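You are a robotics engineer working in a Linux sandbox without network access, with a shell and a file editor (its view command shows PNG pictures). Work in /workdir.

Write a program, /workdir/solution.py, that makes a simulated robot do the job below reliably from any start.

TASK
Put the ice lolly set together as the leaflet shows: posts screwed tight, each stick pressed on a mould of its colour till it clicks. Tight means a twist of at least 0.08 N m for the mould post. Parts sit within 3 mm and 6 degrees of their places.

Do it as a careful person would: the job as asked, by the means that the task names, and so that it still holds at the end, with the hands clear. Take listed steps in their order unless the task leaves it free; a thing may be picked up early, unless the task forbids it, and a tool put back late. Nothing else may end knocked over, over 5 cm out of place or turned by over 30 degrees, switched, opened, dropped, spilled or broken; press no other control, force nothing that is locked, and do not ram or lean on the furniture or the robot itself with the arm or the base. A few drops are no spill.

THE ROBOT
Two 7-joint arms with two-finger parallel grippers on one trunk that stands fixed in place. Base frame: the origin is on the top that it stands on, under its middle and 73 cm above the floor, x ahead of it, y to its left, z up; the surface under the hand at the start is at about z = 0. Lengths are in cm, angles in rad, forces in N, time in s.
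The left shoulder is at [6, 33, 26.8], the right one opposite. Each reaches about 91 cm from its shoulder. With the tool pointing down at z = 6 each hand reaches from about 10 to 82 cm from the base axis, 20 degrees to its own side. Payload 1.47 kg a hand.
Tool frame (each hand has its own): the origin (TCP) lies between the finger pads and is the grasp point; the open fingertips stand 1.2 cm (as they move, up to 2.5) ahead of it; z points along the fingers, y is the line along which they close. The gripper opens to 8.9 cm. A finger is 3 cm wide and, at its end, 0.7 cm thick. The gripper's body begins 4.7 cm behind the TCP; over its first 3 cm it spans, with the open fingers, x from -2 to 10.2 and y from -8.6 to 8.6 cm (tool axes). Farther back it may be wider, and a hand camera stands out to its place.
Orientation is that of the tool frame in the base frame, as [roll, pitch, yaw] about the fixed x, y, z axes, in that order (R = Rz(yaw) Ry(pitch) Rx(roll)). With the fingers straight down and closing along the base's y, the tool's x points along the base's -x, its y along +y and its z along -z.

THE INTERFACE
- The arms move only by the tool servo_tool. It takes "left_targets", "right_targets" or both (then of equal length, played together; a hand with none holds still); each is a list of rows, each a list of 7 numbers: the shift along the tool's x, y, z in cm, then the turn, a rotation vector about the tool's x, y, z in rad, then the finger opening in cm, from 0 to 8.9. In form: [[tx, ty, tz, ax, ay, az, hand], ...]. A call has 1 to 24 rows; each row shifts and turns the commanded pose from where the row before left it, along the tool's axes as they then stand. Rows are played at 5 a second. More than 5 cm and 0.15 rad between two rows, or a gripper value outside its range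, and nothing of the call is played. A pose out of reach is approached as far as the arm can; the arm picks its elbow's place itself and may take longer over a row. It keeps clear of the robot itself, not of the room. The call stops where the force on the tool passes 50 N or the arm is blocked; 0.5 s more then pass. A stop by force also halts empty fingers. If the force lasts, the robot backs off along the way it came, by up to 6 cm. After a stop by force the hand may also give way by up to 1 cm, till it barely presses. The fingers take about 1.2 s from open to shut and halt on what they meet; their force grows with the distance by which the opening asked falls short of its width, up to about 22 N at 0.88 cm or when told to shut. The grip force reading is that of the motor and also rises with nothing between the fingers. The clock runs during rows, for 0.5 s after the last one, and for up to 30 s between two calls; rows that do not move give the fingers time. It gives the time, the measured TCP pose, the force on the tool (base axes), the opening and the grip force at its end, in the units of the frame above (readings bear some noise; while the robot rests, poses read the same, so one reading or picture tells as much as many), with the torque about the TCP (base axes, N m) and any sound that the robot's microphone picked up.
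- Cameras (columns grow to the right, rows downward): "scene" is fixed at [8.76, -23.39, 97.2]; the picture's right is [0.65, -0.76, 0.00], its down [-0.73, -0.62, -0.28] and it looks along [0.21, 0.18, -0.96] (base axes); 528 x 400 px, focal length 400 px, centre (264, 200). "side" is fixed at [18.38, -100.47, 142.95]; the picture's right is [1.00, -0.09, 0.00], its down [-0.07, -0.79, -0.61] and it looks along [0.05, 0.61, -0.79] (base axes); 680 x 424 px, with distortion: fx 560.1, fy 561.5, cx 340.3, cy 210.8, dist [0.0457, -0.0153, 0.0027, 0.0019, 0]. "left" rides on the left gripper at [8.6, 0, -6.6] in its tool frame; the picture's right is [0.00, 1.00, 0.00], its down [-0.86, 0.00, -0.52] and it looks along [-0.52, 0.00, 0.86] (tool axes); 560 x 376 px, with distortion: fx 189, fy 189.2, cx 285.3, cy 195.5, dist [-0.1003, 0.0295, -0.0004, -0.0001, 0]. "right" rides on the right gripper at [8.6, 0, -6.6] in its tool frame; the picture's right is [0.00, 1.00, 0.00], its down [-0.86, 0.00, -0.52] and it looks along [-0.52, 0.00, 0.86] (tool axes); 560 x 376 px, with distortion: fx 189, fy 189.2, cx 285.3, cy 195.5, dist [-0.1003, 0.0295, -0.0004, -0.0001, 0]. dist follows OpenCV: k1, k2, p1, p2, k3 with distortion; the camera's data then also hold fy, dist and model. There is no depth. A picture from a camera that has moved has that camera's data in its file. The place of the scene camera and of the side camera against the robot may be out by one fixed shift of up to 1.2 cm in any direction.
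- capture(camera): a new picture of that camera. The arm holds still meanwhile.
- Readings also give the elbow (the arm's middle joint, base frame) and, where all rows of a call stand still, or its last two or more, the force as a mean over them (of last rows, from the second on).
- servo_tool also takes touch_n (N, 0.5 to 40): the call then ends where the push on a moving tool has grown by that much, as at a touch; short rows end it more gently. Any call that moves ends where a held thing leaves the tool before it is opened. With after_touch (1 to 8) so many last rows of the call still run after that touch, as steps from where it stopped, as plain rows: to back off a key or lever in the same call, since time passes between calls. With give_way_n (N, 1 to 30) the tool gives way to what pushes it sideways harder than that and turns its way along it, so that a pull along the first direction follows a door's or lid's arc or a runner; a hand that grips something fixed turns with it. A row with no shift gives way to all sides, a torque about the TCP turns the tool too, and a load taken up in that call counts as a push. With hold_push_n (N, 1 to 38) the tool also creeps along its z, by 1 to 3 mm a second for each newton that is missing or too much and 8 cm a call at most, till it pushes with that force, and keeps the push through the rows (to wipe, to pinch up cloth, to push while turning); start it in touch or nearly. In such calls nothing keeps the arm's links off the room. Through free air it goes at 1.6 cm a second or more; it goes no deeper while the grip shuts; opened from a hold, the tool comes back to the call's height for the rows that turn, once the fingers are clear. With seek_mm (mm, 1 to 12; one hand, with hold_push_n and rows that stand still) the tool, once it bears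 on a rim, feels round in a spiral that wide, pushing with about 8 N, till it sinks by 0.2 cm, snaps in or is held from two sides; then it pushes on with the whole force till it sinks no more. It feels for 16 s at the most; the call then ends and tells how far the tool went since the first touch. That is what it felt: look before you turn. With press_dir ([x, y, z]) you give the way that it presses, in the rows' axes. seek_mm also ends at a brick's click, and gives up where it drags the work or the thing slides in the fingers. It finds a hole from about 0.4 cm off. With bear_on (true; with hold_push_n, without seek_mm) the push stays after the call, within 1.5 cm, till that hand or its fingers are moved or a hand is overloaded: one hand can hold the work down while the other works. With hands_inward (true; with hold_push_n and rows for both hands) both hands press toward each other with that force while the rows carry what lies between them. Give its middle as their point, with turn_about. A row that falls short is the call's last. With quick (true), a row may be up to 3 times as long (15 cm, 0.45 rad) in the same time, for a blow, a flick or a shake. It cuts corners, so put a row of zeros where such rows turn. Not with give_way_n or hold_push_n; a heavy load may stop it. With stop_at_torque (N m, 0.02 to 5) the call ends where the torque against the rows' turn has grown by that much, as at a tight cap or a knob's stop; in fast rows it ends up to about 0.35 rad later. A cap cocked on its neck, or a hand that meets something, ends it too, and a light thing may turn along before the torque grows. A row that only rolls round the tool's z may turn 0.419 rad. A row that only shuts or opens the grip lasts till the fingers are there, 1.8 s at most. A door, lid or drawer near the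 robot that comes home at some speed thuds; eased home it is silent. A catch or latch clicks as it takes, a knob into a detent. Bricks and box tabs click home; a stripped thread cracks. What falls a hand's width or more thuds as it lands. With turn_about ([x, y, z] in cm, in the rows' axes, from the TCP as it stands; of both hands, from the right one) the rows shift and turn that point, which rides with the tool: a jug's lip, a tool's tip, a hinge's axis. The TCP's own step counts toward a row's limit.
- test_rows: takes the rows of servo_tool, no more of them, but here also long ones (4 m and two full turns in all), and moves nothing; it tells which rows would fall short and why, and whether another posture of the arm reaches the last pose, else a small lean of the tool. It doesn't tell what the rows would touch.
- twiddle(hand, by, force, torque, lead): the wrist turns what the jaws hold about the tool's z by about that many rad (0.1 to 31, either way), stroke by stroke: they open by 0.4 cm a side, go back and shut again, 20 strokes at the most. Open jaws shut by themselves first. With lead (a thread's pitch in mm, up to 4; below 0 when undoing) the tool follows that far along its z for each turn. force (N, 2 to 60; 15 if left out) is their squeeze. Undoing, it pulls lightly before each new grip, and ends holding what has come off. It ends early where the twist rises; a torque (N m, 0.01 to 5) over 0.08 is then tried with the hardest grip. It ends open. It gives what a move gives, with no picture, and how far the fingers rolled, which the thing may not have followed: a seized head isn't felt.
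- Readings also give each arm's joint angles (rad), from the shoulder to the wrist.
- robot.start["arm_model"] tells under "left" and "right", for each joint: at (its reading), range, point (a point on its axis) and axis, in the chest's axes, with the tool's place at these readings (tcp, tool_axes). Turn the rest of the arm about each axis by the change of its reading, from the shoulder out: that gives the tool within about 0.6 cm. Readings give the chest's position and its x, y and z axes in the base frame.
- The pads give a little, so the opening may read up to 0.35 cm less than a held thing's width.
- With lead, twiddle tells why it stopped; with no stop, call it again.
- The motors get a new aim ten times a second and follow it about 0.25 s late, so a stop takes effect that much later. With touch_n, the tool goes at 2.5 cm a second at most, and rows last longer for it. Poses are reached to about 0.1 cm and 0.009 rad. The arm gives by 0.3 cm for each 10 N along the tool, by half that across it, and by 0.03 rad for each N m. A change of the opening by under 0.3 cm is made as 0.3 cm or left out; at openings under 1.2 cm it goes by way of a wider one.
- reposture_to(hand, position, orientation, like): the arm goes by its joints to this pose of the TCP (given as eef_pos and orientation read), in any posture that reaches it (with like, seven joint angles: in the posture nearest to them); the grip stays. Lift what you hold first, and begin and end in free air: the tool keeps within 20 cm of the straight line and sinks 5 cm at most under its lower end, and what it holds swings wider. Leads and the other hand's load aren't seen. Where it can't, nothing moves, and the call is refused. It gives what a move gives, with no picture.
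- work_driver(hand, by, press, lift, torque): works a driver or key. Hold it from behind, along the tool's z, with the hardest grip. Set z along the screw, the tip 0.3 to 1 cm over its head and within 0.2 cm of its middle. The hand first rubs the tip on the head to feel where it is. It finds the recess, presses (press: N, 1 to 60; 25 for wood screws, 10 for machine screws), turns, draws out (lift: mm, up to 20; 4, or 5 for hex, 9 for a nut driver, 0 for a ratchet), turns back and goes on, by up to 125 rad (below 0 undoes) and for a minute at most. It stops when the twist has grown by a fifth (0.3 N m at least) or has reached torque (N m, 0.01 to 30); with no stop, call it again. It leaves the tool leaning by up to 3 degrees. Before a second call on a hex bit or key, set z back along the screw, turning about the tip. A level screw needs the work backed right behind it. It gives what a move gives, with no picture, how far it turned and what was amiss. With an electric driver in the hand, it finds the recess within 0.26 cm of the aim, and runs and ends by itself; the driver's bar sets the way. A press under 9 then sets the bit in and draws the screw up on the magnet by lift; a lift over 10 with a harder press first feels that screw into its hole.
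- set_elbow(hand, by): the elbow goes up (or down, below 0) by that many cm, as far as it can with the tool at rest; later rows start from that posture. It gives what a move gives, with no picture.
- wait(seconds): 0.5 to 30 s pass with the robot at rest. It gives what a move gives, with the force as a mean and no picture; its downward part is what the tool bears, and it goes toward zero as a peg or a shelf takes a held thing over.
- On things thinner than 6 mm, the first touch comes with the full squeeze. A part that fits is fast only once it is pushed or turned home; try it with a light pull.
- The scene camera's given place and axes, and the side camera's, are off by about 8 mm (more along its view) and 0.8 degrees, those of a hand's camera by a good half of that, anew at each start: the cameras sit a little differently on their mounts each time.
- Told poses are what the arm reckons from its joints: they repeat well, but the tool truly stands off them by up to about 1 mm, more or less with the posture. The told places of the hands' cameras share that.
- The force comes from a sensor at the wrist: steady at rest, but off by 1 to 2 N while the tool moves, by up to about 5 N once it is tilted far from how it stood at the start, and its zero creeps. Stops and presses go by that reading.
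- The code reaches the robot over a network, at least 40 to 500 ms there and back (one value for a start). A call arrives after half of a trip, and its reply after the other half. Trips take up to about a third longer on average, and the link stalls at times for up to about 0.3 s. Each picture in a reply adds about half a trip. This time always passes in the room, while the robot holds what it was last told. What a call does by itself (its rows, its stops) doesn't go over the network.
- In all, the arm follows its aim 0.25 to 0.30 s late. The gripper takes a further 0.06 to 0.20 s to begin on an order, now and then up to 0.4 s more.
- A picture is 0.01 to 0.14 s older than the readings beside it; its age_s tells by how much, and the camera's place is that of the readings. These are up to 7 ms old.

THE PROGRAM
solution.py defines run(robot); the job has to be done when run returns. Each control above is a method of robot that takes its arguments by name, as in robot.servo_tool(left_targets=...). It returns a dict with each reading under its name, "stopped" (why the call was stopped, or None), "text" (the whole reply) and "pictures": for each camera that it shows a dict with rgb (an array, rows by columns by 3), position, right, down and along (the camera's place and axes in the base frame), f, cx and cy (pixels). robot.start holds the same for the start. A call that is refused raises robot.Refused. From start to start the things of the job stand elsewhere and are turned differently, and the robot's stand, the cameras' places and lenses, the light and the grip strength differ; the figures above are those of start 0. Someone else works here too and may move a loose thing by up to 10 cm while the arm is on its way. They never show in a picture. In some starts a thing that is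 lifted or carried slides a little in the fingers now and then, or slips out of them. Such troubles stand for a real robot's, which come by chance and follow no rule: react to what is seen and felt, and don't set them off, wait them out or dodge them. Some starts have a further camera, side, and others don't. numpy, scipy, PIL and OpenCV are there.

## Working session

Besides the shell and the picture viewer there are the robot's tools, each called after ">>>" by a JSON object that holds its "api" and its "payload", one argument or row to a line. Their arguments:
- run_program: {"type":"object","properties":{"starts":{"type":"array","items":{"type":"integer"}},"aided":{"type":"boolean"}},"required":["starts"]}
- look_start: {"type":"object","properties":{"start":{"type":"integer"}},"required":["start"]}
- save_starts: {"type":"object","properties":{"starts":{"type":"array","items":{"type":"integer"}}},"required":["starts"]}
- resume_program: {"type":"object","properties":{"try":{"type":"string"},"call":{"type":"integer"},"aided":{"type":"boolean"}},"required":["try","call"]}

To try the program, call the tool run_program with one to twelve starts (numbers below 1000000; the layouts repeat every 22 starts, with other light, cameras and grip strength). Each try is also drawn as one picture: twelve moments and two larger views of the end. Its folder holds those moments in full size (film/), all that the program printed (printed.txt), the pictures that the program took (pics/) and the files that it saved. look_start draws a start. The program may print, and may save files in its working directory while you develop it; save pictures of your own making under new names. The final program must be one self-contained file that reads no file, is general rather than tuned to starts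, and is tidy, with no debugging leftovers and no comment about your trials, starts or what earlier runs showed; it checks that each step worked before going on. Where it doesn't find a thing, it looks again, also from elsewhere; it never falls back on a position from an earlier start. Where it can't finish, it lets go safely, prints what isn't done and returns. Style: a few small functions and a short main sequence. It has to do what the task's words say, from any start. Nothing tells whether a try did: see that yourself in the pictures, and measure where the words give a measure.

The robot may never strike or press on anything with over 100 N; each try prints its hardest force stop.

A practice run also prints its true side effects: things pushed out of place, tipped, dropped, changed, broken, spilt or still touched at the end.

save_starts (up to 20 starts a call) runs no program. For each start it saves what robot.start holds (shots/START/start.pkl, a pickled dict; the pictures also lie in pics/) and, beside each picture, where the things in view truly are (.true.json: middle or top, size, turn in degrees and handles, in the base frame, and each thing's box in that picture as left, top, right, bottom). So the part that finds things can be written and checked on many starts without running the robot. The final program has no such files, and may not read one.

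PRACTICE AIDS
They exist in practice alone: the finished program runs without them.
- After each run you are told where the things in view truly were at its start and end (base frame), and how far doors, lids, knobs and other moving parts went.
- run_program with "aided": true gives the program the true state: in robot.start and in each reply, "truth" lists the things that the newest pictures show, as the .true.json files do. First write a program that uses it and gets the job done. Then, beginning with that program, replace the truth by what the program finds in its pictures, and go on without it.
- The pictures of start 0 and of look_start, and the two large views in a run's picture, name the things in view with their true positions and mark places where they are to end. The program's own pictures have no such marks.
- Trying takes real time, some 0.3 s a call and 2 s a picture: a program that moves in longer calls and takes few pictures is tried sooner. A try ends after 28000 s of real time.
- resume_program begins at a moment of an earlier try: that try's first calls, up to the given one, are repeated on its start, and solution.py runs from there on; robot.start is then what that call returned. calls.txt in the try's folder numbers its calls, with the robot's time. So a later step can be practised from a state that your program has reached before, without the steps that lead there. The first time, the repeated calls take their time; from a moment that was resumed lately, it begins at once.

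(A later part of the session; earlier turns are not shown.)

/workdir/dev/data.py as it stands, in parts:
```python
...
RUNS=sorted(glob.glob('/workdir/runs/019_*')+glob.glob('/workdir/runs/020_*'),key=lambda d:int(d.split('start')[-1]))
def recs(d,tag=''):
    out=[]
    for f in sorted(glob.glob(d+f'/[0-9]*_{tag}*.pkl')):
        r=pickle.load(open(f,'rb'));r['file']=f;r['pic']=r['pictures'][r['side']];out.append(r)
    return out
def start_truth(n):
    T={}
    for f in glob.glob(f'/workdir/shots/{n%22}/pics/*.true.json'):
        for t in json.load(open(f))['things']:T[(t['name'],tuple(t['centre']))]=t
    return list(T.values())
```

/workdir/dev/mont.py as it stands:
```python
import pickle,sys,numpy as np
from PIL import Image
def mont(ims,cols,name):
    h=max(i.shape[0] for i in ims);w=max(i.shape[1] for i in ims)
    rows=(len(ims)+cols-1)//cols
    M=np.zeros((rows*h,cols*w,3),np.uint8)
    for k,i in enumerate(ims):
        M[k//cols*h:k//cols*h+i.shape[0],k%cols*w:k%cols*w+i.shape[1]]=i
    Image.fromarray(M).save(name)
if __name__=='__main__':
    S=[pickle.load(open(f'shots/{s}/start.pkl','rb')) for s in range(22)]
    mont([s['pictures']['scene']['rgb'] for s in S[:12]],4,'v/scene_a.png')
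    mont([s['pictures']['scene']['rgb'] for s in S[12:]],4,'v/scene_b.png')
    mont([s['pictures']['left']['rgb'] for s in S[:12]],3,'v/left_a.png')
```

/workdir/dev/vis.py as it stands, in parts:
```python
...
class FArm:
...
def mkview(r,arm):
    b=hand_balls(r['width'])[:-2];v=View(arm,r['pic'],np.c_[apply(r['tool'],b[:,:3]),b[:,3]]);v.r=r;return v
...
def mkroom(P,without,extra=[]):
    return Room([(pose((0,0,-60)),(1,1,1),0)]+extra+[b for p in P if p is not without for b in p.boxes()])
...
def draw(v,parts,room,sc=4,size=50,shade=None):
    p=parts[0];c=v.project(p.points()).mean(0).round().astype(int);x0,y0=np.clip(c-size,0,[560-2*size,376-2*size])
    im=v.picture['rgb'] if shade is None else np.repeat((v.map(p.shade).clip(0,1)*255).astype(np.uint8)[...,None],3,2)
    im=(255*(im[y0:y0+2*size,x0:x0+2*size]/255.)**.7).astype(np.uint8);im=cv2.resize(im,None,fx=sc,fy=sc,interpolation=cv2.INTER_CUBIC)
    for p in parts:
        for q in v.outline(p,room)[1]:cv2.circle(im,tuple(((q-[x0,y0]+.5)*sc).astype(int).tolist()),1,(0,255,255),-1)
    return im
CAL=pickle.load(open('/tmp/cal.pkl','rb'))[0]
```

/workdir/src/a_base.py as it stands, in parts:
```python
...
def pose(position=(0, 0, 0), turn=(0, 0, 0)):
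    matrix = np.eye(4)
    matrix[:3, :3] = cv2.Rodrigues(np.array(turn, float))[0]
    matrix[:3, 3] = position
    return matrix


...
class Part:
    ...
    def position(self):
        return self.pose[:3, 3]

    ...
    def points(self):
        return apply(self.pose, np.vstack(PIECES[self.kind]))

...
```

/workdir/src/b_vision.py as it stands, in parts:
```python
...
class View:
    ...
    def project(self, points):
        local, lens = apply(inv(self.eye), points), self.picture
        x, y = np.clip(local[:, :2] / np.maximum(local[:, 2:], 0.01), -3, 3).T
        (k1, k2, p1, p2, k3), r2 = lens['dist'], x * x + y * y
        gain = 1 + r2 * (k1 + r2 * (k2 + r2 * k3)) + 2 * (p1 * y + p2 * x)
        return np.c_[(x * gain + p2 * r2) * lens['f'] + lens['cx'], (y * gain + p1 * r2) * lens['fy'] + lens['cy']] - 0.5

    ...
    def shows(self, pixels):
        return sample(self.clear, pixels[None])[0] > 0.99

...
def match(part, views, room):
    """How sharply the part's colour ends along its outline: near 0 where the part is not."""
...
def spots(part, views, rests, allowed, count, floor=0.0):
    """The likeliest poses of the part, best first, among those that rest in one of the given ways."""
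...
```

```bash
cd /workdir && cat dev/v6.py dev/vis.py dev/data.py dev/fake.py dev/v4.py
```

```text
from vis import *
REST={'base':0,'deck':2.0,'post':0,'mould':.6,'stick':.8};FLOOR={'mould':3.4,'stick':6.0}
for d in RUNS[int(sys.argv[1])::2]:
    t0=time.time();arms={s:FArm() for s in('left','right')};S=[mkview(r,arms[r['side']]) for r in recs(d,'survey')];C=[mkview(r,arms[r['side']]) for r in recs(d,'calib')]
    truth=start_truth(int(d.split('start')[-1]));free=mkroom([],None);ALL=np.ones(GRID.shape[:2],bool);print('==',d[-7:])
    for a in arms.values():a.white[:]=1.6*np.median([np.median(v.rgb[:200]) for v in S if v.arm is a])
    deck=Part('deck',None);sp=spots(deck,S,[pose((0,0,2))],ALL,3);deck.pose=sp[0][1]
    print('deck',np.array([s for s,_ in sp]),err(deck,truth),end=' ')
    for a in arms.values():
        fit(deck,[v for v in S if v.arm is a],free,RESTING)
        V=[v for v in C if v.arm is a];q=fit(deck,V,free,np.array([2,2,.002,.001,.001,.3]),calibrate=a,reaches=(14,9,6,3,2,2))
        a.white=np.median(np.vstack([sample(v.rgb,v.project(apply(deck.pose,np.c_[np.linspace(-8,8,30),np.zeros(30),np.full(30,.4)]))[None])[0] for v in V]),0)
        print('| %.2f'%q,err(deck,truth),abs(a.mount-CAL[d,V[0].r['side']][0][:6]).max().round(2),end=' ')
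    print();P=[deck];ok=(abs(GRID[...,1]-deck.position[1])<50)&(GRID[...,0]<deck.position[0]+14)
    for kind,col,n in [('base',None,1)]+[(k,c,2) for k in('stick','mould') for c in('orange','yellow','purple')]+[('post',None,2)]:
        out=[];al=ok&((GRID[...,0]<deck.position[0]+6.5)|(kind=='post'))
        for sc,T in spots(Part(kind,None,col),S+C,[pose((0,0,REST[kind]))],al,n+2,FLOOR.get(kind,0)):
            p=Part(kind,T,col);room=mkroom(P,None,racks([p]));V=sorted(S+C,key=lambda v:norm(v.eye[:3,3]-p.position)+1e3*(not v.shows(v.project(p.points().mean(0)[None]))[0]))[:5]
            q=fit(p,V,room,RESTING,reaches=(4,3,2));out.append((sc,q,err(p,truth),p))
        P+=[o[3] for o in out[:n]]
        print(' ',kind,col,' '.join('(%.2f %.2f e%.1f a%d)'%(s,q,norm(e[:2]),abs(e[3])) for s,q,e,_ in out))
    print('  t',round(time.time()-t0,1))
import sys,time;sys.path.insert(0,'/workdir/dev')
for f in('a_base','b_vision','c_plan'):exec(open(f'/workdir/src/{f}.py').read())
from data import *
from mont import mont
np.set_printoptions(precision=2,suppress=True,linewidth=200)
NAMES={'base':'mould base','deck':'mould deck','post':'mould post','mould':'lolly mould','stick':'lolly stick'}
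HALF={'base':.95,'deck':.2,'post':3.7,'mould':4.2,'stick':5.1}
class FArm:
    def __init__(s,cal=None):
        s.mount,s.white=(np.zeros(6),np.full(3,150,np.float32)) if cal is None else (cal[0][:6].copy(),np.float32(cal[1]))
def mkview(r,arm):
    b=hand_balls(r['width'])[:-2];v=View(arm,r['pic'],np.c_[apply(r['tool'],b[:,:3]),b[:,3]]);v.r=r;return v
def mkparts(r):
    P=[]
    for k,c,T,pl in r['parts']:
        p=Part(k,T.copy(),c);p.placed=pl;P.append(p)
    return P
def racks(P):
    return [(upright(p.position*[1,1,0]+[0,0,t/2],yaw_of(p.pose)),(3.4,2.4,t/2),0) for p in P if not p.placed and (t:={'mould':3.0,'stick':5.8}.get(p.kind))]
def mkroom(P,without,extra=[]):
    return Room([(pose((0,0,-60)),(1,1,1),0)]+extra+[b for p in P if p is not without for b in p.boxes()])
def err(part,truth):
    mid=apply(part.pose,(0,0,HALF[part.kind]));t=min([t for t in truth if t['name']==NAMES[part.kind]],key=lambda t:norm(mid-t['centre']))
    return np.r_[mid-t['centre'],0 if part.kind=='post' else np.degrees(wrap(2*(yaw_of(part.pose)-np.radians(t['yaw'])))/2)]
def draw(v,parts,room,sc=4,size=50,shade=None):
    p=parts[0];c=v.project(p.points()).mean(0).round().astype(int);x0,y0=np.clip(c-size,0,[560-2*size,376-2*size])
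    im=v.picture['rgb'] if shade is None else np.repeat((v.map(p.shade).clip(0,1)*255).astype(np.uint8)[...,None],3,2)
    im=(255*(im[y0:y0+2*size,x0:x0+2*size]/255.)**.7).astype(np.uint8);im=cv2.resize(im,None,fx=sc,fy=sc,interpolation=cv2.INTER_CUBIC)
    for p in parts:
        for q in v.outline(p,room)[1]:cv2.circle(im,tuple(((q-[x0,y0]+.5)*sc).astype(int).tolist()),1,(0,255,255),-1)
    return im
CAL=pickle.load(open('/tmp/cal.pkl','rb'))[0]
import pickle,glob,json,numpy as np,sys,os
RUNS=sorted(glob.glob('/workdir/runs/019_*')+glob.glob('/workdir/runs/020_*'),key=lambda d:int(d.split('start')[-1]))
def recs(d,tag=''):
    out=[]
    for f in sorted(glob.glob(d+f'/[0-9]*_{tag}*.pkl')):
        r=pickle.load(open(f,'rb'));r['file']=f;r['pic']=r['pictures'][r['side']];out.append(r)
    return out
def start_truth(n):
    T={}
    for f in glob.glob(f'/workdir/shots/{n%22}/pics/*.true.json'):
        for t in json.load(open(f))['things']:T[(t['name'],tuple(t['centre']))]=t
    return list(T.values())
"""kinematic stand-in for the robot, to catch coding errors offline"""
import pickle,json,glob,numpy as np,sys,os,runpy,time
from scipy.spatial.transform import Rotation as Rot
class Fake:
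    def __init__(s,n):
        s.start=pickle.load(open(f'/workdir/shots/{n}/start.pkl','rb'));s.r={k:v for k,v in s.start.items() if k!='pictures'};s.r['stopped']=None;s.r['text']='t: 0'
        T={}
        for f in glob.glob(f'/workdir/shots/{n}/pics/*.true.json'):
            for t in json.load(open(f))['things']:T[(t['name'],tuple(t['centre']))]=dict(t,box=[5,5,9,9])
        s.truth=list(T.values());s.t=0;s.calls=0;s.held={};s.n=0
    def q7(s,side):
        p=s.r[side+'_eef_pos'];R=Rot.from_euler('xyz',s.r[side+'_orientation']).as_matrix();sg=1 if side=='left' else -1
        w=np.array(p)-24.7*R[:,2];a=np.arctan2(R[1,0],R[0,0])-np.arctan2(w[1]-33*sg,w[0]-6)
        s.r[side+'_joint angles']=[0]*6+[sg*((a+np.pi)%(2*np.pi)-np.pi)]
    def servo_tool(s,**k):
        side='left' if 'left_targets' in k else 'right';rows=k[side+'_targets'];assert 1<=len(rows)<=24
        p=np.array(s.r[side+'_eef_pos'],float);R=Rot.from_euler('xyz',s.r[side+'_orientation']).as_matrix()
        for r in rows:
            assert np.linalg.norm(r[:3])<=5,r
            assert np.linalg.norm(r[3:6])<=(0.419 if np.linalg.norm(r[3:5])<1e-3 else 0.15),r
            assert 0<=r[6]<=8.9
            p=p+R@r[:3];R=R@Rot.from_rotvec(r[3:6]).as_matrix()
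        s.r[side+'_eef_pos']=list(p);s.r[side+'_orientation']=list(Rot.from_matrix(R).as_euler('xyz'));g=rows[-1][6]
        s.r['stopped']=None;s.r['text']='t: %.1f'%s.t;s.r['t']=s.t
        if g==0:
            if side not in s.held:
                t=min(s.truth,key=lambda t:np.linalg.norm(np.array(t['centre'])-p-R[:,2]*3));a=np.radians(t['yaw']);al=abs(R[0,1]*np.cos(a)+R[1,1]*np.sin(a))>.7
                w={'mould post':(1.9,1.9),'mould deck':(2.8,2.8),'lolly mould':(2.26,4.5),'lolly stick':(.8,1.6),'mould base':(0,0)}[t['name']][int(al)]
                s.held[side]=(t,R.T@(t['centre']-p),w,R.T@[np.cos(a),np.sin(a),0])
            t,o,g,u=s.held[side];t['centre']=list(p+R@o);t['yaw']=np.degrees(np.arctan2((R@u)[1],(R@u)[0]))
            if t['name']=='lolly stick':s.r['text']+='\nheard: snap'
        else:s.held.pop(side,None)
        if 'stop_at_torque' in k:
            s.n+=1
            if s.n%6 in(5,0):s.r['stopped']='x';s.r['text']+='amount asked'
        s.r[side+'_grip_width']=g;s.t+=.7+.2*len(rows);s.calls+=1;s.q7(side)
        return dict(s.r)
    def reposture_to(s,hand,position,orientation,like):
        s.r[hand+'_eef_pos']=position;s.r[hand+'_orientation']=orientation;s.q7(hand);return dict(s.r)
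    def test_rows(s,**k):
        assert len(list(k.values())[0])<=24;return {'text':'ok'}
    def wait(s,seconds):return dict(s.r)
    def capture(s,camera):return {'pictures':{camera:{'rgb':np.zeros((10,10,3))}},'truth':[dict(t) for t in s.truth]}
os.makedirs('/tmp/fk',exist_ok=True);os.chdir('/tmp/fk')
for n in sys.argv[1:]:
    f=Fake(int(n));t=time.time();print('=====',n)
    try:runpy.run_path('/workdir/solution.py')['run'](f)
    except Exception as e:
        import traceback;traceback.print_exc()
    print('sim',f.t,'calls',f.calls,'cpu',time.time()-t)
from vis import *
ims=[]
for tag in sys.argv[1:]:
  E=[];Q=[];t0=time.time();rng=np.random.default_rng(0)
  for d in RUNS:
    for k,r in enumerate(recs(d,tag)):
        v=mkview(r,FArm(CAL[d,r['side']]));P=mkparts(r);p=P[r['index']];room=mkroom(P,p,racks(P))
        p.pose=pose(np.r_[rng.normal(0,.2,2),0])@p.pose@upright((0,0,0),rng.normal(0,.03))
        q=fit(p,[v],room,RESTING);e=err(p,r['truth']);E.append(e);Q.append(q)
        if k==1 and len(ims)<4*(sys.argv.index(tag)) :ims+=[draw(v,[p],room,5,36),draw(v,[p],room,5,36,1)]
  E=np.array(E);print(tag,len(E),'mean',E.mean(0),'rms',np.sqrt((E**2).mean(0)),'max',abs(E).max(0),'q',np.percentile(Q,[0,10,50,100]),round((time.time()-t0)/len(E),3))
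mont(ims,4,'v/a.png')
```

```bash
cd /workdir && cat /tmp/a.txt /tmp/b.txt | cut -c1-200
```

```text
== _start0
deck [0.69 0.53 0.43] [ 0.2  0.  -0.   3. ] | 0.81 [ 0.05 -0.12  0.01  0.31] 0.01 | 0.83 [-0.05 -0.03  0.    0.49] 0.0 
  base None (0.92 0.65 e0.1 a0) (0.47 0.12 e3.1 a22) (0.46 0.15 e2.6 a19)
  stick orange (0.50 0.75 e0.1 a4) (0.48 0.23 e52.0 a23) (0.46 0.63 e0.1 a3) (0.38 0.20 e42.8 a2)
  stick yellow (0.50 0.72 e0.3 a5) (0.49 0.59 e0.1 a4) (0.41 0.28 e51.2 a9) (0.40 0.21 e42.6 a41)
  stick purple (0.60 0.80 e0.0 a3) (0.46 0.65 e0.1 a3) (0.46 0.30 e53.2 a3) (0.42 0.18 e42.6 a23)
  mould orange (0.71 0.57 e0.1 a16) (0.70 0.82 e0.1 a5) (0.53 0.43 e2.6 a36) (0.51 0.17 e43.4 a3)
  mould yellow (0.71 0.69 e0.2 a0) (0.62 0.63 e0.2 a1) (0.52 0.23 e52.3 a2) (0.45 0.20 e43.7 a37)
  mould purple (0.75 0.64 e0.2 a6) (0.72 0.72 e0.1 a0) (0.52 0.11 e43.2 a26) (0.52 0.39 e1.8 a24)
  post None (0.76 0.47 e0.1 a0) (0.65 0.21 e19.3 a0) (0.64 0.45 e0.2 a0) (0.60 0.18 e17.6 a0)
  t 2.8
== _start2
deck [0.68 0.49 0.48] [ 0.  -0.1  0.   2. ] | 0.86 [-0.    0.1  -0.01  0.18] 0.01 | 0.89 [ 0.01  0.05 -0.02  0.15] 0.01 
  base None (0.91 0.75 e0.1 a0) (0.49 0.12 e3.7 a25) (0.44 0.13 e3.0 a22)
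  stick orange (0.53 0.73 e0.1 a1) (0.49 0.72 e0.1 a1) (0.43 0.29 e51.5 a7) (0.38 0.14 e42.2 a22)
  stick yellow (0.51 0.70 e0.2 a0) (0.47 0.51 e0.1 a4) (0.41 0.25 e50.4 a41) (0.39 0.32 e43.0 a6)
  stick purple (0.59 0.82 e0.2 a1) (0.50 0.77 e0.2 a4) (0.48 0.45 e52.0 a11) (0.40 0.17 e40.8 a7)
  mould orange (0.79 0.71 e0.4 a1) (0.69 0.71 e0.0 a2) (0.64 0.21 e43.5 a29) (0.58 0.19 e51.5 a20)
  mould yellow (0.69 0.72 e0.1 a1) (0.64 0.57 e0.2 a4) (0.52 0.35 e1.7 a40) (0.51 0.13 e41.9 a5)
  mould purple (0.79 0.77 e0.0 a0) (0.77 0.68 e0.2 a0) (0.59 0.19 e42.5 a31) (0.52 0.14 e51.2 a13)
  post None (0.80 0.71 e0.1 a0) (0.80 0.64 e0.0 a0) (0.69 0.24 e14.6 a0) (0.67 0.20 e14.7 a0)
  t 2.7
== _start4
deck [0.61 0.45 0.44] [-0.5 -1.   0.   0. ] | 0.84 [-0.02 -0.18 -0.   -0.18] 0.01 | 0.79 [ 0.03 -0.02 -0.01 -0.1 ] 0.03 
  base None (0.93 0.75 e0.1 a0) (0.40 0.14 e3.2 a21) (0.40 0.35 e8.2 a89)
  stick orange (0.55 0.66 e0.1 a2) (0.54 0.78 e0.1 a3) (0.46 0.21 e51.7 a13) (0.41 0.05 e41.9 a22)
  stick yellow (0.52 0.71 e0.0 a5) (0.50 0.66 e0.0 a2) (0.41 0.17 e49.4 a65) (0.39 0.16 e41.9 a63)
  stick purple (0.61 0.78 e0.1 a2) (0.48 0.63 e0.0 a0) (0.46 0.22 e52.2 a11) (0.42 0.15 e41.2 a85)
  mould orange (0.74 0.62 e0.1 a4) (0.72 0.71 e0.1 a1) (0.58 0.17 e42.5 a21) (0.57 0.31 e51.0 a4)
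  mould yellow (0.68 0.59 e0.1 a2) (0.68 0.70 e0.2 a3) (0.51 0.26 e52.2 a14) (0.44 0.12 e42.2 a32)
  mould purple (0.72 0.75 e0.2 a0) (0.69 0.57 e0.2 a2) (0.54 0.16 e41.4 a45) (0.51 0.20 e51.9 a31)
  post None (0.77 0.62 e0.2 a0) (0.70 0.43 e0.4 a0) (0.67 0.22 e19.9 a0) (0.66 0.19 e20.1 a0)
  t 2.7
== _start7
deck [0.65 0.48 0.45] [0.4 0.4 0.  0. ] | 0.86 [-0.1  -0.01 -0.   -0.04] 0.01 | 0.82 [0.13 0.07 0.   0.07] 0.0 
  base None (0.92 0.78 e0.1 a0) (0.46 0.09 e2.9 a22) (0.43 0.11 e2.8 a22)
  stick orange (0.56 0.65 e0.2 a0) (0.53 0.67 e0.1 a4) (0.35 0.29 e46.5 a16) (0.34 0.24 e37.6 a11)
  stick yellow (0.49 0.57 e0.2 a3) (0.47 0.69 e0.2 a5) (0.34 0.16 e37.5 a4) (0.32 0.21 e47.4 a55)
  stick purple (0.55 0.73 e0.2 a7) (0.48 0.67 e0.2 a11) (0.40 0.26 e47.1 a20) (0.36 0.20 e38.3 a79)
  mould orange (0.66 0.66 e0.1 a0) (0.57 0.55 e0.5 a5) (0.54 0.10 e38.4 a28) (0.51 0.14 e46.7 a43)
  mould yellow (0.67 0.69 e0.1 a0) (0.57 0.64 e0.2 a0) (0.51 0.15 e47.2 a4) (0.45 0.10 e36.8 a39)
  mould purple (0.69 0.71 e0.0 a9) (0.67 0.68 e0.1 a2) (0.52 0.16 e37.2 a48) (0.47 0.16 e45.7 a40)
  post None (0.76 0.55 e0.2 a0) (0.64 0.16 e18.1 a0) (0.61 0.09 e13.9 a0) (0.56 0.16 e11.4 a0)
  t 2.7
== start10
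deck [0.66 0.5  0.49] [ 0.2 -0.5 -0.   2. ] | 0.96 [-0.1   0.09 -0.   -0.65] 0.01 | 0.73 [-0.06  0.02  0.01 -0.35] 0.03 
  base None (0.92 0.77 e0.1 a0) (0.45 0.11 e3.1 a21) (0.44 0.12 e3.3 a24)
  stick orange (0.47 0.56 e0.1 a1) (0.47 0.62 e0.1 a6) (0.37 0.20 e50.1 a60) (0.34 0.16 e38.9 a3)
  stick yellow (0.48 0.57 e0.1 a3) (0.44 0.68 e0.2 a4) (0.36 0.12 e40.2 a13) (0.35 0.19 e46.5 a70)
  stick purple (0.50 0.75 e0.1 a6) (0.48 0.61 e0.0 a4) (0.44 0.11 e49.0 a11) (0.35 0.17 e39.8 a14)
  mould orange (0.71 0.77 e0.1 a0) (0.71 0.77 e0.4 a1) (0.49 0.21 e38.9 a14) (0.46 0.20 e46.7 a33)
  mould yellow (0.66 0.70 e0.0 a3) (0.58 0.67 e0.2 a3) (0.42 0.18 e38.4 a53) (0.42 0.13 e47.8 a29)
  mould purple (0.71 0.69 e0.1 a2) (0.68 0.78 e0.1 a1) (0.51 0.16 e38.3 a34) (0.43 0.15 e46.6 a40)
  post None (0.80 0.73 e0.1 a0) (0.60 0.21 e18.6 a0) (0.58 0.14 e17.3 a0) (0.56 0.18 e15.6 a0)
  t 2.7
== start13
deck [0.62 0.47 0.46] [-0.3 -0.2 -0.   3. ] | 0.88 [ 0.01 -0.05 -0.    0.13] 0.01 | 0.84 [-0.07  0.02 -0.01 -0.11] 0.01 
  base None (0.91 0.80 e0.2 a0) (0.47 0.15 e2.5 a16) (0.40 0.14 e2.9 a18)
  stick orange (0.56 0.71 e0.2 a4) (0.56 0.64 e0.1 a0) (0.36 0.21 e53.4 a50) (0.36 0.24 e43.0 a28)
  stick yellow (0.51 0.59 e0.2 a2) (0.49 0.61 e0.1 a2) (0.38 0.27 e51.2 a60) (0.38 0.19 e46.6 a28)
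  stick purple (0.57 0.71 e0.2 a2) (0.50 0.59 e0.3 a6) (0.43 0.31 e44.5 a43) (0.37 0.24 e55.2 a26)
  mould orange (0.70 0.79 e0.1 a1) (0.66 0.73 e0.1 a7) (0.55 0.13 e44.7 a38) (0.51 0.21 e52.7 a22)
  mould yellow (0.68 0.76 e0.1 a0) (0.60 0.67 e0.1 a2) (0.51 0.20 e53.7 a21) (0.44 0.10 e43.6 a30)
  mould purple (0.70 0.68 e0.3 a6) (0.58 0.66 e0.2 a6) (0.55 0.13 e44.1 a47) (0.45 0.24 e51.9 a60)
  post None (0.81 0.69 e0.1 a0) (0.67 0.43 e0.1 a0) (0.66 0.14 e16.3 a0) (0.62 0.17 e18.6 a0)
  t 3.0
== start17
deck [0.67 0.63 0.46] [-0.3 -0.1 -0.   0. ] | 0.77 [-0.11 -0.07  0.01 -0.4 ] 0.01 | 0.80 [-0.01 -0.02  0.   -0.34] 0.01 
  base None (0.93 0.76 e0.1 a0) (0.44 0.15 e2.8 a18) (0.39 0.33 e8.4 a89)
  stick orange (0.55 0.70 e0.1 a3) (0.49 0.70 e0.1 a1) (0.39 0.26 e55.4 a6) (0.35 0.24 e47.5 a80)
  stick yellow (0.49 0.60 e0.0 a4) (0.47 0.69 e0.0 a8) (0.38 0.23 e55.5 a14) (0.35 0.15 e47.3 a74)
  stick purple (0.56 0.78 e0.1 a2) (0.43 0.60 e0.0 a0) (0.40 0.20 e53.5 a47) (0.36 0.17 e55.9 a72)
  mould orange (0.66 0.74 e0.2 a3) (0.60 0.65 e0.1 a3) (0.56 0.25 e55.0 a16) (0.53 0.16 e46.7 a8)
  mould yellow (0.63 0.63 e0.0 a1) (0.56 0.74 e0.2 a4) (0.55 0.23 e56.1 a8) (0.44 0.18 e46.0 a2)
  mould purple (0.76 0.82 e0.2 a0) (0.65 0.86 e0.2 a3) (0.53 0.16 e45.6 a18) (0.45 0.22 e55.5 a18)
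  post None (0.73 0.54 e0.1 a0) (0.69 0.41 e0.2 a0) (0.64 0.24 e19.0 a0) (0.59 0.20 e19.5 a0)
  t 2.9
== _start1
deck [0.7  0.49 0.44] [0. 0. 0. 0.] | 0.93 [ 0.12 -0.04 -0.01 -0.12] 0.01 | 0.84 [-0.09 -0.   -0.01  0.15] 0.01 
  base None (0.91 0.64 e0.0 a0) (0.46 0.13 e3.7 a27) (0.44 0.11 e3.3 a26)
  stick orange (0.55 0.68 e0.0 a1) (0.51 0.69 e0.0 a3) (0.40 0.31 e44.7 a38) (0.36 0.27 e40.0 a12)
  stick yellow (0.51 0.54 e0.1 a2) (0.45 0.65 e0.1 a3) (0.36 0.24 e47.1 a40) (0.33 0.16 e36.1 a22)
  stick purple (0.56 0.71 e0.0 a2) (0.49 0.60 e0.2 a6) (0.43 0.29 e45.3 a13) (0.37 0.26 e37.4 a34)
  mould orange (0.64 0.63 e0.2 a1) (0.63 0.61 e0.3 a3) (0.52 0.08 e36.2 a21) (0.51 0.17 e46.2 a3)
  mould yellow (0.61 0.60 e0.2 a2) (0.59 0.60 e0.2 a13) (0.50 0.13 e45.3 a3) (0.41 0.24 e40.4 a26)
  mould purple (0.69 0.68 e0.2 a9) (0.65 0.78 e0.2 a6) (0.52 0.19 e38.1 a28) (0.46 0.18 e48.7 a42)
  post None (0.76 0.45 e0.2 a0) (0.73 0.51 e0.1 a0) (0.67 0.24 e21.5 a0) (0.65 0.20 e16.3 a0)
  t 2.8
== _start3
deck [0.69 0.48 0.46] [-0.4  0.4  0.  -3. ] | 0.88 [-0.13  0.04 -0.01 -0.19] 0.01 | 0.87 [ 0.03 -0.08 -0.01 -0.1 ] 0.01 
  base None (0.92 0.77 e0.2 a0) (0.46 0.13 e3.1 a23) (0.45 0.10 e2.9 a24)
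  stick orange (0.53 0.62 e0.1 a0) (0.51 0.72 e0.1 a2) (0.43 0.37 e52.1 a32) (0.39 0.36 e42.3 a32)
  stick yellow (0.51 0.61 e0.1 a5) (0.50 0.55 e0.1 a2) (0.40 0.23 e45.7 a31) (0.38 0.26 e52.0 a46)
  stick purple (0.58 0.71 e0.2 a2) (0.49 0.70 e0.1 a8) (0.44 0.45 e54.9 a4) (0.41 0.31 e43.7 a22)
  mould orange (0.69 0.75 e0.1 a6) (0.67 0.68 e0.1 a3) (0.55 0.26 e51.8 a41) (0.54 0.09 e41.8 a63)
  mould yellow (0.69 0.61 e0.3 a13) (0.63 0.59 e0.2 a14) (0.53 0.24 e51.7 a31) (0.45 0.11 e44.5 a67)
  mould purple (0.72 0.65 e0.3 a13) (0.61 0.63 e0.1 a2) (0.53 0.11 e42.2 a60) (0.45 0.17 e52.8 a35)
  post None (0.79 0.57 e0.2 a0) (0.66 0.41 e0.2 a0) (0.64 0.19 e17.5 a0) (0.58 0.19 e19.4 a0)
  t 2.6
== _start5
deck [0.7  0.52 0.5 ] [-0.3 -1.4  0.   1. ] | 0.86 [ 0.03  0.03  0.01 -0.18] 0.02 | 0.79 [ 0.05 -0.04 -0.   -0.09] 0.01 
  base None (0.93 0.78 e0.1 a0) (0.46 0.14 e2.9 a18) (0.44 0.11 e3.0 a24)
  stick orange (0.53 0.67 e0.1 a3) (0.47 0.67 e0.0 a6) (0.41 0.35 e50.0 a40) (0.36 0.21 e39.8 a5)
  stick yellow (0.49 0.61 e0.1 a3) (0.48 0.68 e0.0 a3) (0.39 0.26 e43.2 a36) (0.35 0.27 e46.7 a28)
  stick purple (0.57 0.79 e0.0 a4) (0.50 0.67 e0.1 a8) (0.44 0.40 e52.8 a31) (0.41 0.40 e42.1 a32)
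  mould orange (0.68 0.75 e0.0 a2) (0.65 0.74 e0.1 a3) (0.52 0.13 e39.8 a57) (0.48 0.23 e48.2 a52)
  mould yellow (0.70 0.75 e0.1 a2) (0.59 0.68 e0.2 a0) (0.53 0.18 e48.4 a50) (0.44 0.11 e39.2 a72)
  mould purple (0.70 0.74 e0.1 a1) (0.65 0.68 e0.2 a3) (0.53 0.24 e47.9 a59) (0.53 0.14 e39.0 a55)
  post None (0.82 0.66 e0.0 a0) (0.64 0.16 e13.0 a0) (0.62 0.14 e18.4 a0) (0.62 0.18 e9.6 a0)
  t 2.7
== _start8
deck [0.57 0.5  0.5 ] [-0.8  0.   0.   1. ] | 0.86 [-0.1   0.06 -0.   -0.25] 0.01 | 0.63 [ 0.05  0.05 -0.01 -0.35] 0.01 
  base None (0.90 0.78 e0.1 a0) (0.47 0.14 e2.7 a16) (0.43 0.13 e2.9 a18)
  stick orange (0.54 0.61 e0.1 a4) (0.48 0.64 e0.0 a1) (0.36 0.18 e49.8 a20) (0.35 0.20 e40.4 a18)
  stick yellow (0.47 0.51 e0.0 a2) (0.45 0.55 e0.1 a5) (0.35 0.11 e41.6 a24) (0.34 0.21 e49.3 a71)
  stick purple (0.51 0.60 e0.0 a4) (0.46 0.56 e0.0 a3) (0.41 0.14 e49.2 a29) (0.39 0.14 e40.8 a32)
  mould orange (0.67 0.76 e0.3 a0) (0.64 0.67 e0.4 a4) (0.54 0.25 e39.6 a20) (0.49 0.32 e49.0 a24)
  mould yellow (0.64 0.72 e0.1 a4) (0.58 0.66 e0.2 a6) (0.44 0.17 e48.7 a3) (0.37 0.15 e40.7 a6)
  mould purple (0.74 0.78 e0.2 a2) (0.64 0.72 e0.2 a3) (0.51 0.24 e49.5 a26) (0.49 0.21 e40.2 a28)
  post None (0.79 0.67 e0.2 a0) (0.77 0.63 e0.2 a0) (0.59 0.16 e13.0 a0) (0.51 0.34 e11.5 a0)
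  t 2.7
== start12
deck [0.58 0.47 0.46] [ 0.  -0.3  0.   2. ] | 0.85 [-0.03  0.01  0.    0.19] 0.02 | 0.75 [-0.08  0.05 -0.01  0.17] 0.01 
  base None (0.93 0.71 e0.1 a0) (0.46 0.13 e2.8 a20) (0.40 0.11 e3.3 a22)
  stick orange (0.47 0.64 e0.1 a3) (0.45 0.59 e0.0 a3) (0.36 0.25 e55.4 a32) (0.33 0.13 e47.6 a4)
  stick yellow (0.51 0.63 e0.1 a4) (0.45 0.60 e0.1 a4) (0.35 0.10 e45.9 a48) (0.34 0.19 e56.1 a53)
  stick purple (0.50 0.57 e0.1 a4) (0.48 0.58 e0.2 a1) (0.42 0.20 e54.8 a41) (0.38 0.30 e46.5 a14)
  mould orange (0.65 0.79 e0.2 a0) (0.60 0.67 e0.3 a3) (0.44 0.19 e44.9 a11) (0.40 0.18 e57.0 a35)
  mould yellow (0.68 0.79 e0.1 a1) (0.58 0.68 e0.1 a4) (0.48 0.14 e53.9 a16) (0.38 0.15 e48.7 a26)
  mould purple (0.76 0.80 e0.1 a4) (0.68 0.80 e0.2 a6) (0.43 0.13 e46.1 a31) (0.43 0.27 e55.8 a20)
  post None (0.77 0.71 e0.0 a0) (0.64 0.47 e0.1 a0) (0.63 0.16 e14.8 a0) (0.61 0.12 e12.6 a0)
  t 2.7
== start14
deck [0.63 0.46 0.44] [ 0.  -0.5  0.   0. ] | 0.96 [-0.   -0.05  0.    0.02] 0.0 | 0.77 [ 0.05  0.14 -0.    0.02] 0.03 
  base None (0.92 0.65 e0.1 a0) (0.44 0.15 e2.7 a20) (0.42 0.13 e2.9 a20)
  stick orange (0.55 0.64 e0.1 a1) (0.53 0.66 e0.1 a0) (0.41 0.22 e49.6 a47) (0.38 0.16 e51.7 a67)
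  stick yellow (0.53 0.69 e0.1 a4) (0.45 0.54 e0.1 a4) (0.37 0.26 e52.4 a41) (0.34 0.12 e38.6 a60)
  stick purple (0.59 0.66 e0.0 a3) (0.52 0.68 e0.2 a4) (0.43 0.28 e49.5 a9) (0.36 0.14 e41.3 a9)
  mould orange (0.67 0.54 e0.0 a2) (0.64 0.72 e0.2 a5) (0.57 0.13 e40.6 a7) (0.55 0.29 e51.0 a1)
  mould yellow (0.69 0.69 e0.0 a5) (0.62 0.71 e0.2 a3) (0.47 0.23 e49.5 a23) (0.44 0.13 e42.7 a29)
  mould purple (0.79 0.76 e0.2 a2) (0.70 0.79 e0.1 a7) (0.54 0.10 e40.6 a34) (0.52 0.29 e51.5 a12)
  post None (0.85 0.74 e0.1 a0) (0.64 0.59 e0.1 a0) (0.62 0.15 e15.0 a0) (0.62 0.14 e17.0 a0)
  t 2.9
== start20
deck [0.7  0.49 0.47] [-0.4  0.5  0.  -1. ] | 0.90 [-0.05 -0.01 -0.01  0.39] 0.01 | 0.85 [ 0.05  0.02 -0.02  0.55] 0.02 
  base None (0.93 0.81 e0.1 a0) (0.42 0.12 e3.2 a22) (0.42 0.14 e2.9 a20)
  stick orange (0.55 0.67 e0.0 a3) (0.54 0.72 e0.0 a1) (0.41 0.26 e48.2 a62) (0.38 0.35 e55.4 a4)
  stick yellow (0.50 0.55 e0.1 a2) (0.39 0.47 e0.1 a7) (0.36 0.27 e56.5 a52) (0.36 0.13 e45.2 a63)
  stick purple (0.53 0.70 e0.0 a2) (0.51 0.79 e0.0 a2) (0.42 0.23 e53.8 a9) (0.38 0.19 e56.4 a66)
  mould orange (0.64 0.71 e0.1 a2) (0.61 0.66 e0.2 a1) (0.55 0.23 e56.9 a11) (0.50 0.17 e46.1 a9)
  mould yellow (0.68 0.71 e0.2 a7) (0.55 0.60 e0.2 a5) (0.47 0.18 e54.0 a7) (0.41 0.38 e1.7 a58)
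  mould purple (0.77 0.77 e0.2 a3) (0.68 0.82 e0.2 a0) (0.52 0.14 e60.6 a28) (0.49 0.47 e1.4 a41)
  post None (0.81 0.69 e0.1 a0) (0.75 0.57 e0.1 a0) (0.65 0.24 e14.7 a0) (0.59 0.21 e11.8 a0)
  t 2.9
```

View /workdir/start0/pics/000_scene.png

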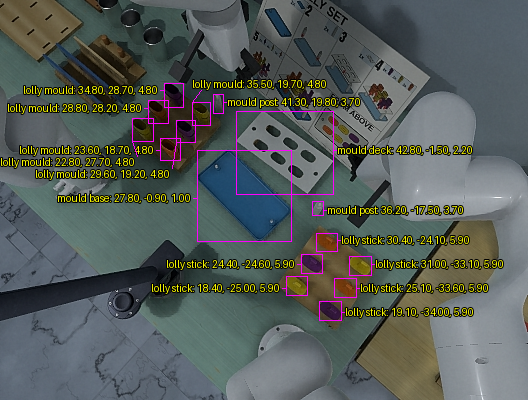

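```bash
cd /workdir && cat > dev/v7.py <<'E'
from vis import *
ims=[]
for d in RUNS:
    n=int(d.split('start')[-1])
    if n not in(5,7,10,17):continue
    truth=start_truth(n);S=[mkview(r,FArm(CAL[d,r['side']])) for r in recs(d,'survey')+recs(d,'calib')]
    print(n,[(t['name'],t['centre']) for t in truth if t['name'] in('mould post','mould deck')])
    ts=sorted([t for t in truth if t['name']=='mould post'],key=lambda t:-t['centre'][0])
    p=Part('post',pose(np.array(ts[0]['centre'])*[1,1,0]));room=mkroom([],None)
    print([round(float(match(p,[v],room)),2) for v in S])
    V=sorted(S,key=lambda v:norm(v.eye[:3,3]-p.position)+1e3*(not v.shows(v.project(p.points().mean(0)[None]))[0]))[:3]
    for v in V: ims+=[draw(v,[p],room,3,36),draw(v,[p],room,3,36,1)]
mont(ims,6,'v/a.png')
E
python dev/v7.py
```

```text
5 [('mould deck', [41.3, -19.6, 2.2]), ('mould post', [45.4, -4.1, 3.7]), ('mould post', [38.8, -45.8, 3.7])]
[0.29, 0.39, 0.45, 0.51, 0.56, 0.51, 0.49, 0.56, 0.52, 0.58, 0.38, 0.0]
7 [('mould deck', [41.6, -23.4, 2.2]), ('mould post', [39.1, -8.5, 3.7]), ('mould post', [38.8, -42.4, 3.7])]
[0.23, 0.32, 0.42, 0.46, 0.41, 0.39, 0.35, 0.38, 0.54, 0.4, 0.0, 0.31]
10 [('mould deck', [37.3, -36.0, 2.2]), ('mould post', [39.5, -15.7, 3.7]), ('mould post', [35.6, -56.0, 3.7])]
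[0.35, 0.36, 0.38, 0.47, 0.61, 0.57, 0.54, 0.64, 0.53, 0.53, 0.0, 0.3]
17 [('mould deck', [43.8, 0.1, 2.2]), ('mould post', [39.5, 20.1, 3.7]), ('mould post', [42.9, -20.7, 3.7])]
[0.39, 0.41, 0.45, 0.48, 0.0, 0.26, -0.0, 0.29, 0.0, 0.22, 0.27, 0.32]
```

View /workdir/v/a.png

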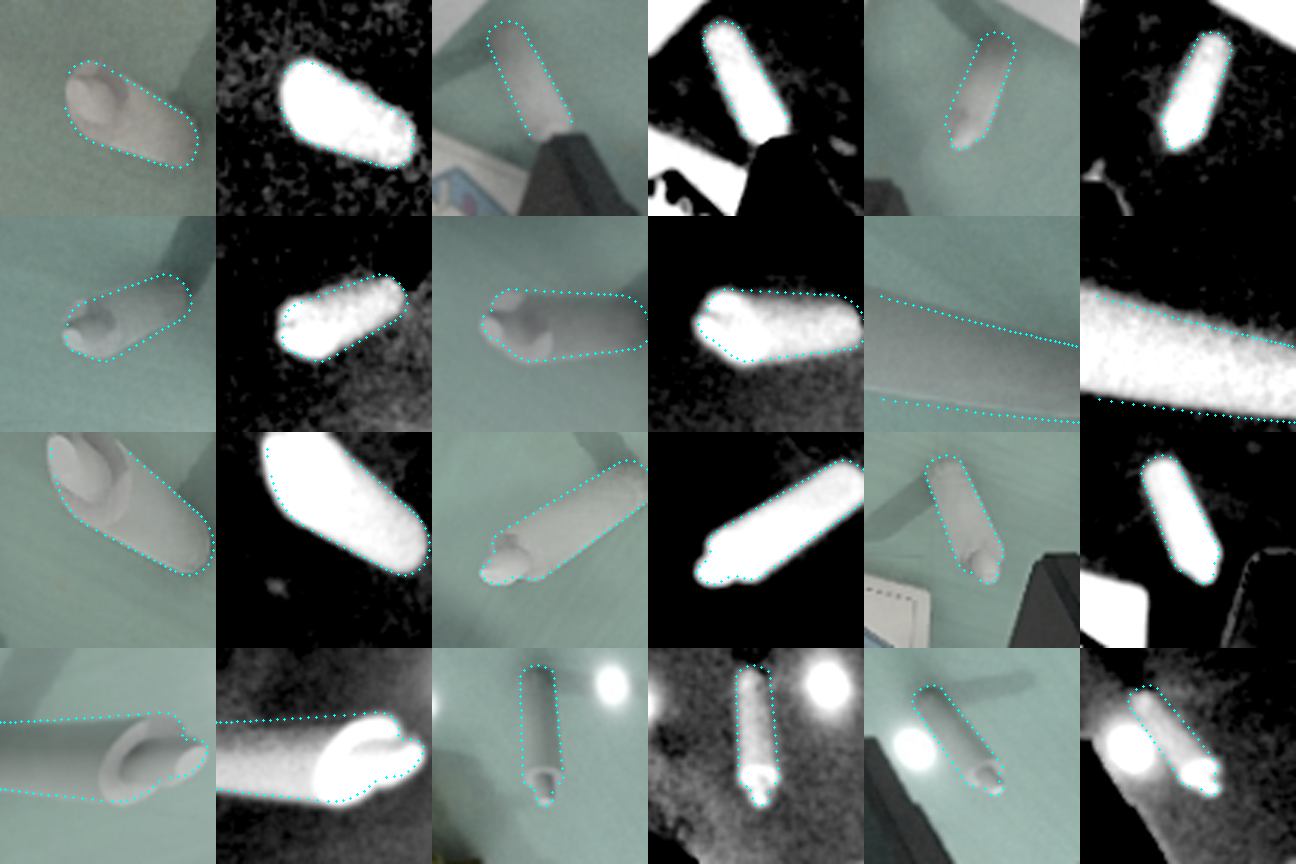

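```bash
cd /workdir && cat > dev/v7.py <<'E'
from vis import *
ims=[]
for d in RUNS:
    n=int(d.split('start')[-1])
    truth=start_truth(n);A={s:FArm(CAL[d,s]) for s in('left','right')};S=[mkview(r,A[r['side']]) for r in recs(d,'survey')+recs(d,'calib')]
    dk=[t for t in truth if t['name']=='mould deck'][0]
    ts=sorted([t for t in truth if t['name']=='mould post'],key=lambda t:t['centre'][1])
    out=[]
    for t in ts:
        p=Part('post',pose(np.array(t['centre'])*[1,1,0]));room=mkroom([],None)
        al=norm(GRID-p.position[:2],axis=2)<1
        out.append((np.round(np.array(t['centre'][:2])-dk['centre'][:2],1).tolist(),round(float(spots(p,S,[pose()],al,1)[0][0]),2),round(float(spots(p,S[:4],[pose()],al,1)[0][0]),2)))
    al=(abs(GRID[...,1]-dk['centre'][1])<50)&(GRID[...,0]<dk['centre'][0]+14)
    print(n,out,[(round(float(s),2),(T[:2,3]-dk['centre'][:2]).round().tolist()) for s,T in spots(p,S,[pose()],al,6)])
    if n not in(5,7,10,17):continue
    p=Part('post',pose(np.array(ts[0]['centre'])*[1,1,0]))
    print([round(float(match(p,[v],room)),2) for v in S])
    V=sorted(S,key=lambda v:norm(v.eye[:3,3]-p.position)+1e3*(not v.shows(v.project(p.points().mean(0)[None]))[0]))[:3]
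    for v in V: ims+=[draw(v,[p],room,3,36),draw(v,[p],room,3,36,1)]
mont(ims,6,'v/a.png')
E
python dev/v7.py
```

```text
0 [([-6.6, -16.0], 0.68, 0.74), ([-1.5, 21.3], 0.77, 0.87)] [(0.77, [-2.0, 21.0]), (0.68, [-7.0, -16.0]), (0.64, [4.0, 3.0]), (0.59, [5.0, -2.0]), (0.59, [9.0, 9.0]), (0.58, [5.0, -6.0])]
1 [([0.7, -18.3], 0.75, 0.82), ([-8.3, 26.7], 0.76, 0.83)] [(0.76, [-8.0, 26.0]), (0.75, [0.0, -18.0]), (0.67, [4.0, 3.0]), (0.65, [4.0, -2.0]), (0.62, [4.0, -6.0]), (0.56, [4.0, 6.0])]
2 [([8.3, -17.6], 0.8, 0.81), ([3.2, 16.5], 0.79, 0.79)] [(0.8, [8.0, -18.0]), (0.79, [3.0, 16.0]), (0.69, [5.0, 2.0]), (0.67, [4.0, -4.0]), (0.59, [4.0, -7.0]), (0.56, [6.0, 5.0])]
3 [([0.1, -21.5], 0.68, 0.79), ([-3.8, 17.8], 0.77, 0.77)] [(0.77, [-4.0, 18.0]), (0.68, [-0.0, -22.0]), (0.64, [5.0, 2.0]), (0.59, [5.0, -3.0]), (0.58, [8.0, 2.0]), (0.57, [5.0, 5.0])]
4 [([-2.2, -21.8], 0.7, 0.79), ([0.7, 22.1], 0.78, 0.84)] [(0.78, [1.0, 22.0]), (0.7, [-2.0, -22.0]), (0.67, [4.0, 2.0]), (0.66, [4.0, -3.0]), (0.61, [8.0, 4.0]), (0.59, [4.0, -6.0])]
5 [([-2.5, -26.2], 0.37, 0.53), ([4.1, 15.5], 0.83, 0.78)] [(0.83, [4.0, 15.0]), (0.64, [5.0, 3.0]), (0.62, [5.0, -3.0]), (0.62, [5.0, 6.0]), (0.55, [5.0, -6.0]), (0.48, [11.0, 22.0])]
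[0.0, 0.07, 0.25, 0.4, 0.0, 0.0, 0.02, -0.01, 0.0, 0.02, 0.05, 0.09]
7 [([-2.8, -19.0], 0.5, 0.64), ([-2.5, 14.9], 0.76, 0.69)] [(0.76, [-3.0, 15.0]), (0.64, [4.0, -3.0]), (0.61, [4.0, 3.0]), (0.56, [4.0, 6.0]), (0.56, [4.0, -6.0]), (0.5, [-3.0, -19.0])]
[0.0, 0.18, 0.36, 0.4, 0.13, -0.0, 0.15, 0.16, 0.0, 0.13, 0.21, 0.26]
8 [([4.1, -15.9], 0.78, 0.81), ([-2.4, 24.2], 0.79, 0.77)] [(0.79, [-3.0, 24.0]), (0.78, [4.0, -16.0]), (0.59, [4.0, -3.0]), (0.53, [9.0, 23.0]), (0.51, [4.0, -6.0]), (0.51, [5.0, 2.0])]
10 [([-1.7, -20.0], 0.54, 0.62), ([2.2, 20.3], 0.8, 0.76)] [(0.8, [2.0, 20.0]), (0.6, [5.0, -2.0]), (0.58, [4.0, 3.0]), (0.56, [10.0, 19.0]), (0.56, [5.0, -6.0]), (0.54, [-2.0, -20.0])]
[0.0, 0.07, 0.3, 0.33, 0.2, 0.0, 0.23, 0.0, 0.0, 0.24, 0.22, 0.25]
12 [([0.1, -17.0], 0.67, 0.76), ([2.4, 15.2], 0.76, 0.71)] [(0.76, [2.0, 15.0]), (0.67, [0.0, -17.0]), (0.63, [4.0, -3.0]), (0.61, [4.0, 3.0]), (0.56, [4.0, -6.0]), (0.56, [4.0, 6.0])]
13 [([5.6, -18.8], 0.67, 0.74), ([4.0, 21.1], 0.82, 0.8)] [(0.82, [4.0, 21.0]), (0.67, [6.0, -19.0]), (0.66, [5.0, -3.0]), (0.62, [4.0, 3.0]), (0.61, [4.0, 6.0]), (0.61, [5.0, -6.0])]
14 [([-7.5, -14.6], 0.64, 0.71), ([4.1, 17.9], 0.85, 0.81)] [(0.85, [4.0, 18.0]), (0.64, [-8.0, -15.0]), (0.62, [4.0, 3.0]), (0.62, [4.0, -2.0]), (0.6, [4.0, -6.0]), (0.55, [9.0, 12.0])]
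17 [([-0.9, -20.8], 0.69, 0.79), ([-4.3, 20.0], 0.72, 0.77)] [(0.72, [-4.0, 20.0]), (0.69, [-1.0, -21.0]), (0.64, [4.0, 3.0]), (0.59, [5.0, -2.0]), (0.54, [4.0, 6.0]), (0.53, [5.0, -6.0])]
[0.39, 0.41, 0.45, 0.48, 0.0, 0.26, -0.0, 0.29, 0.0, 0.22, 0.27, 0.32]
20 [([4.9, -17.1], 0.74, 0.8), ([-2.6, 15.3], 0.81, 0.78)] [(0.81, [-3.0, 15.0]), (0.74, [5.0, -17.0]), (0.65, [5.0, 2.0]), (0.59, [4.0, -6.0]), (0.58, [5.0, -0.0]), (0.57, [8.0, 5.0])]
```

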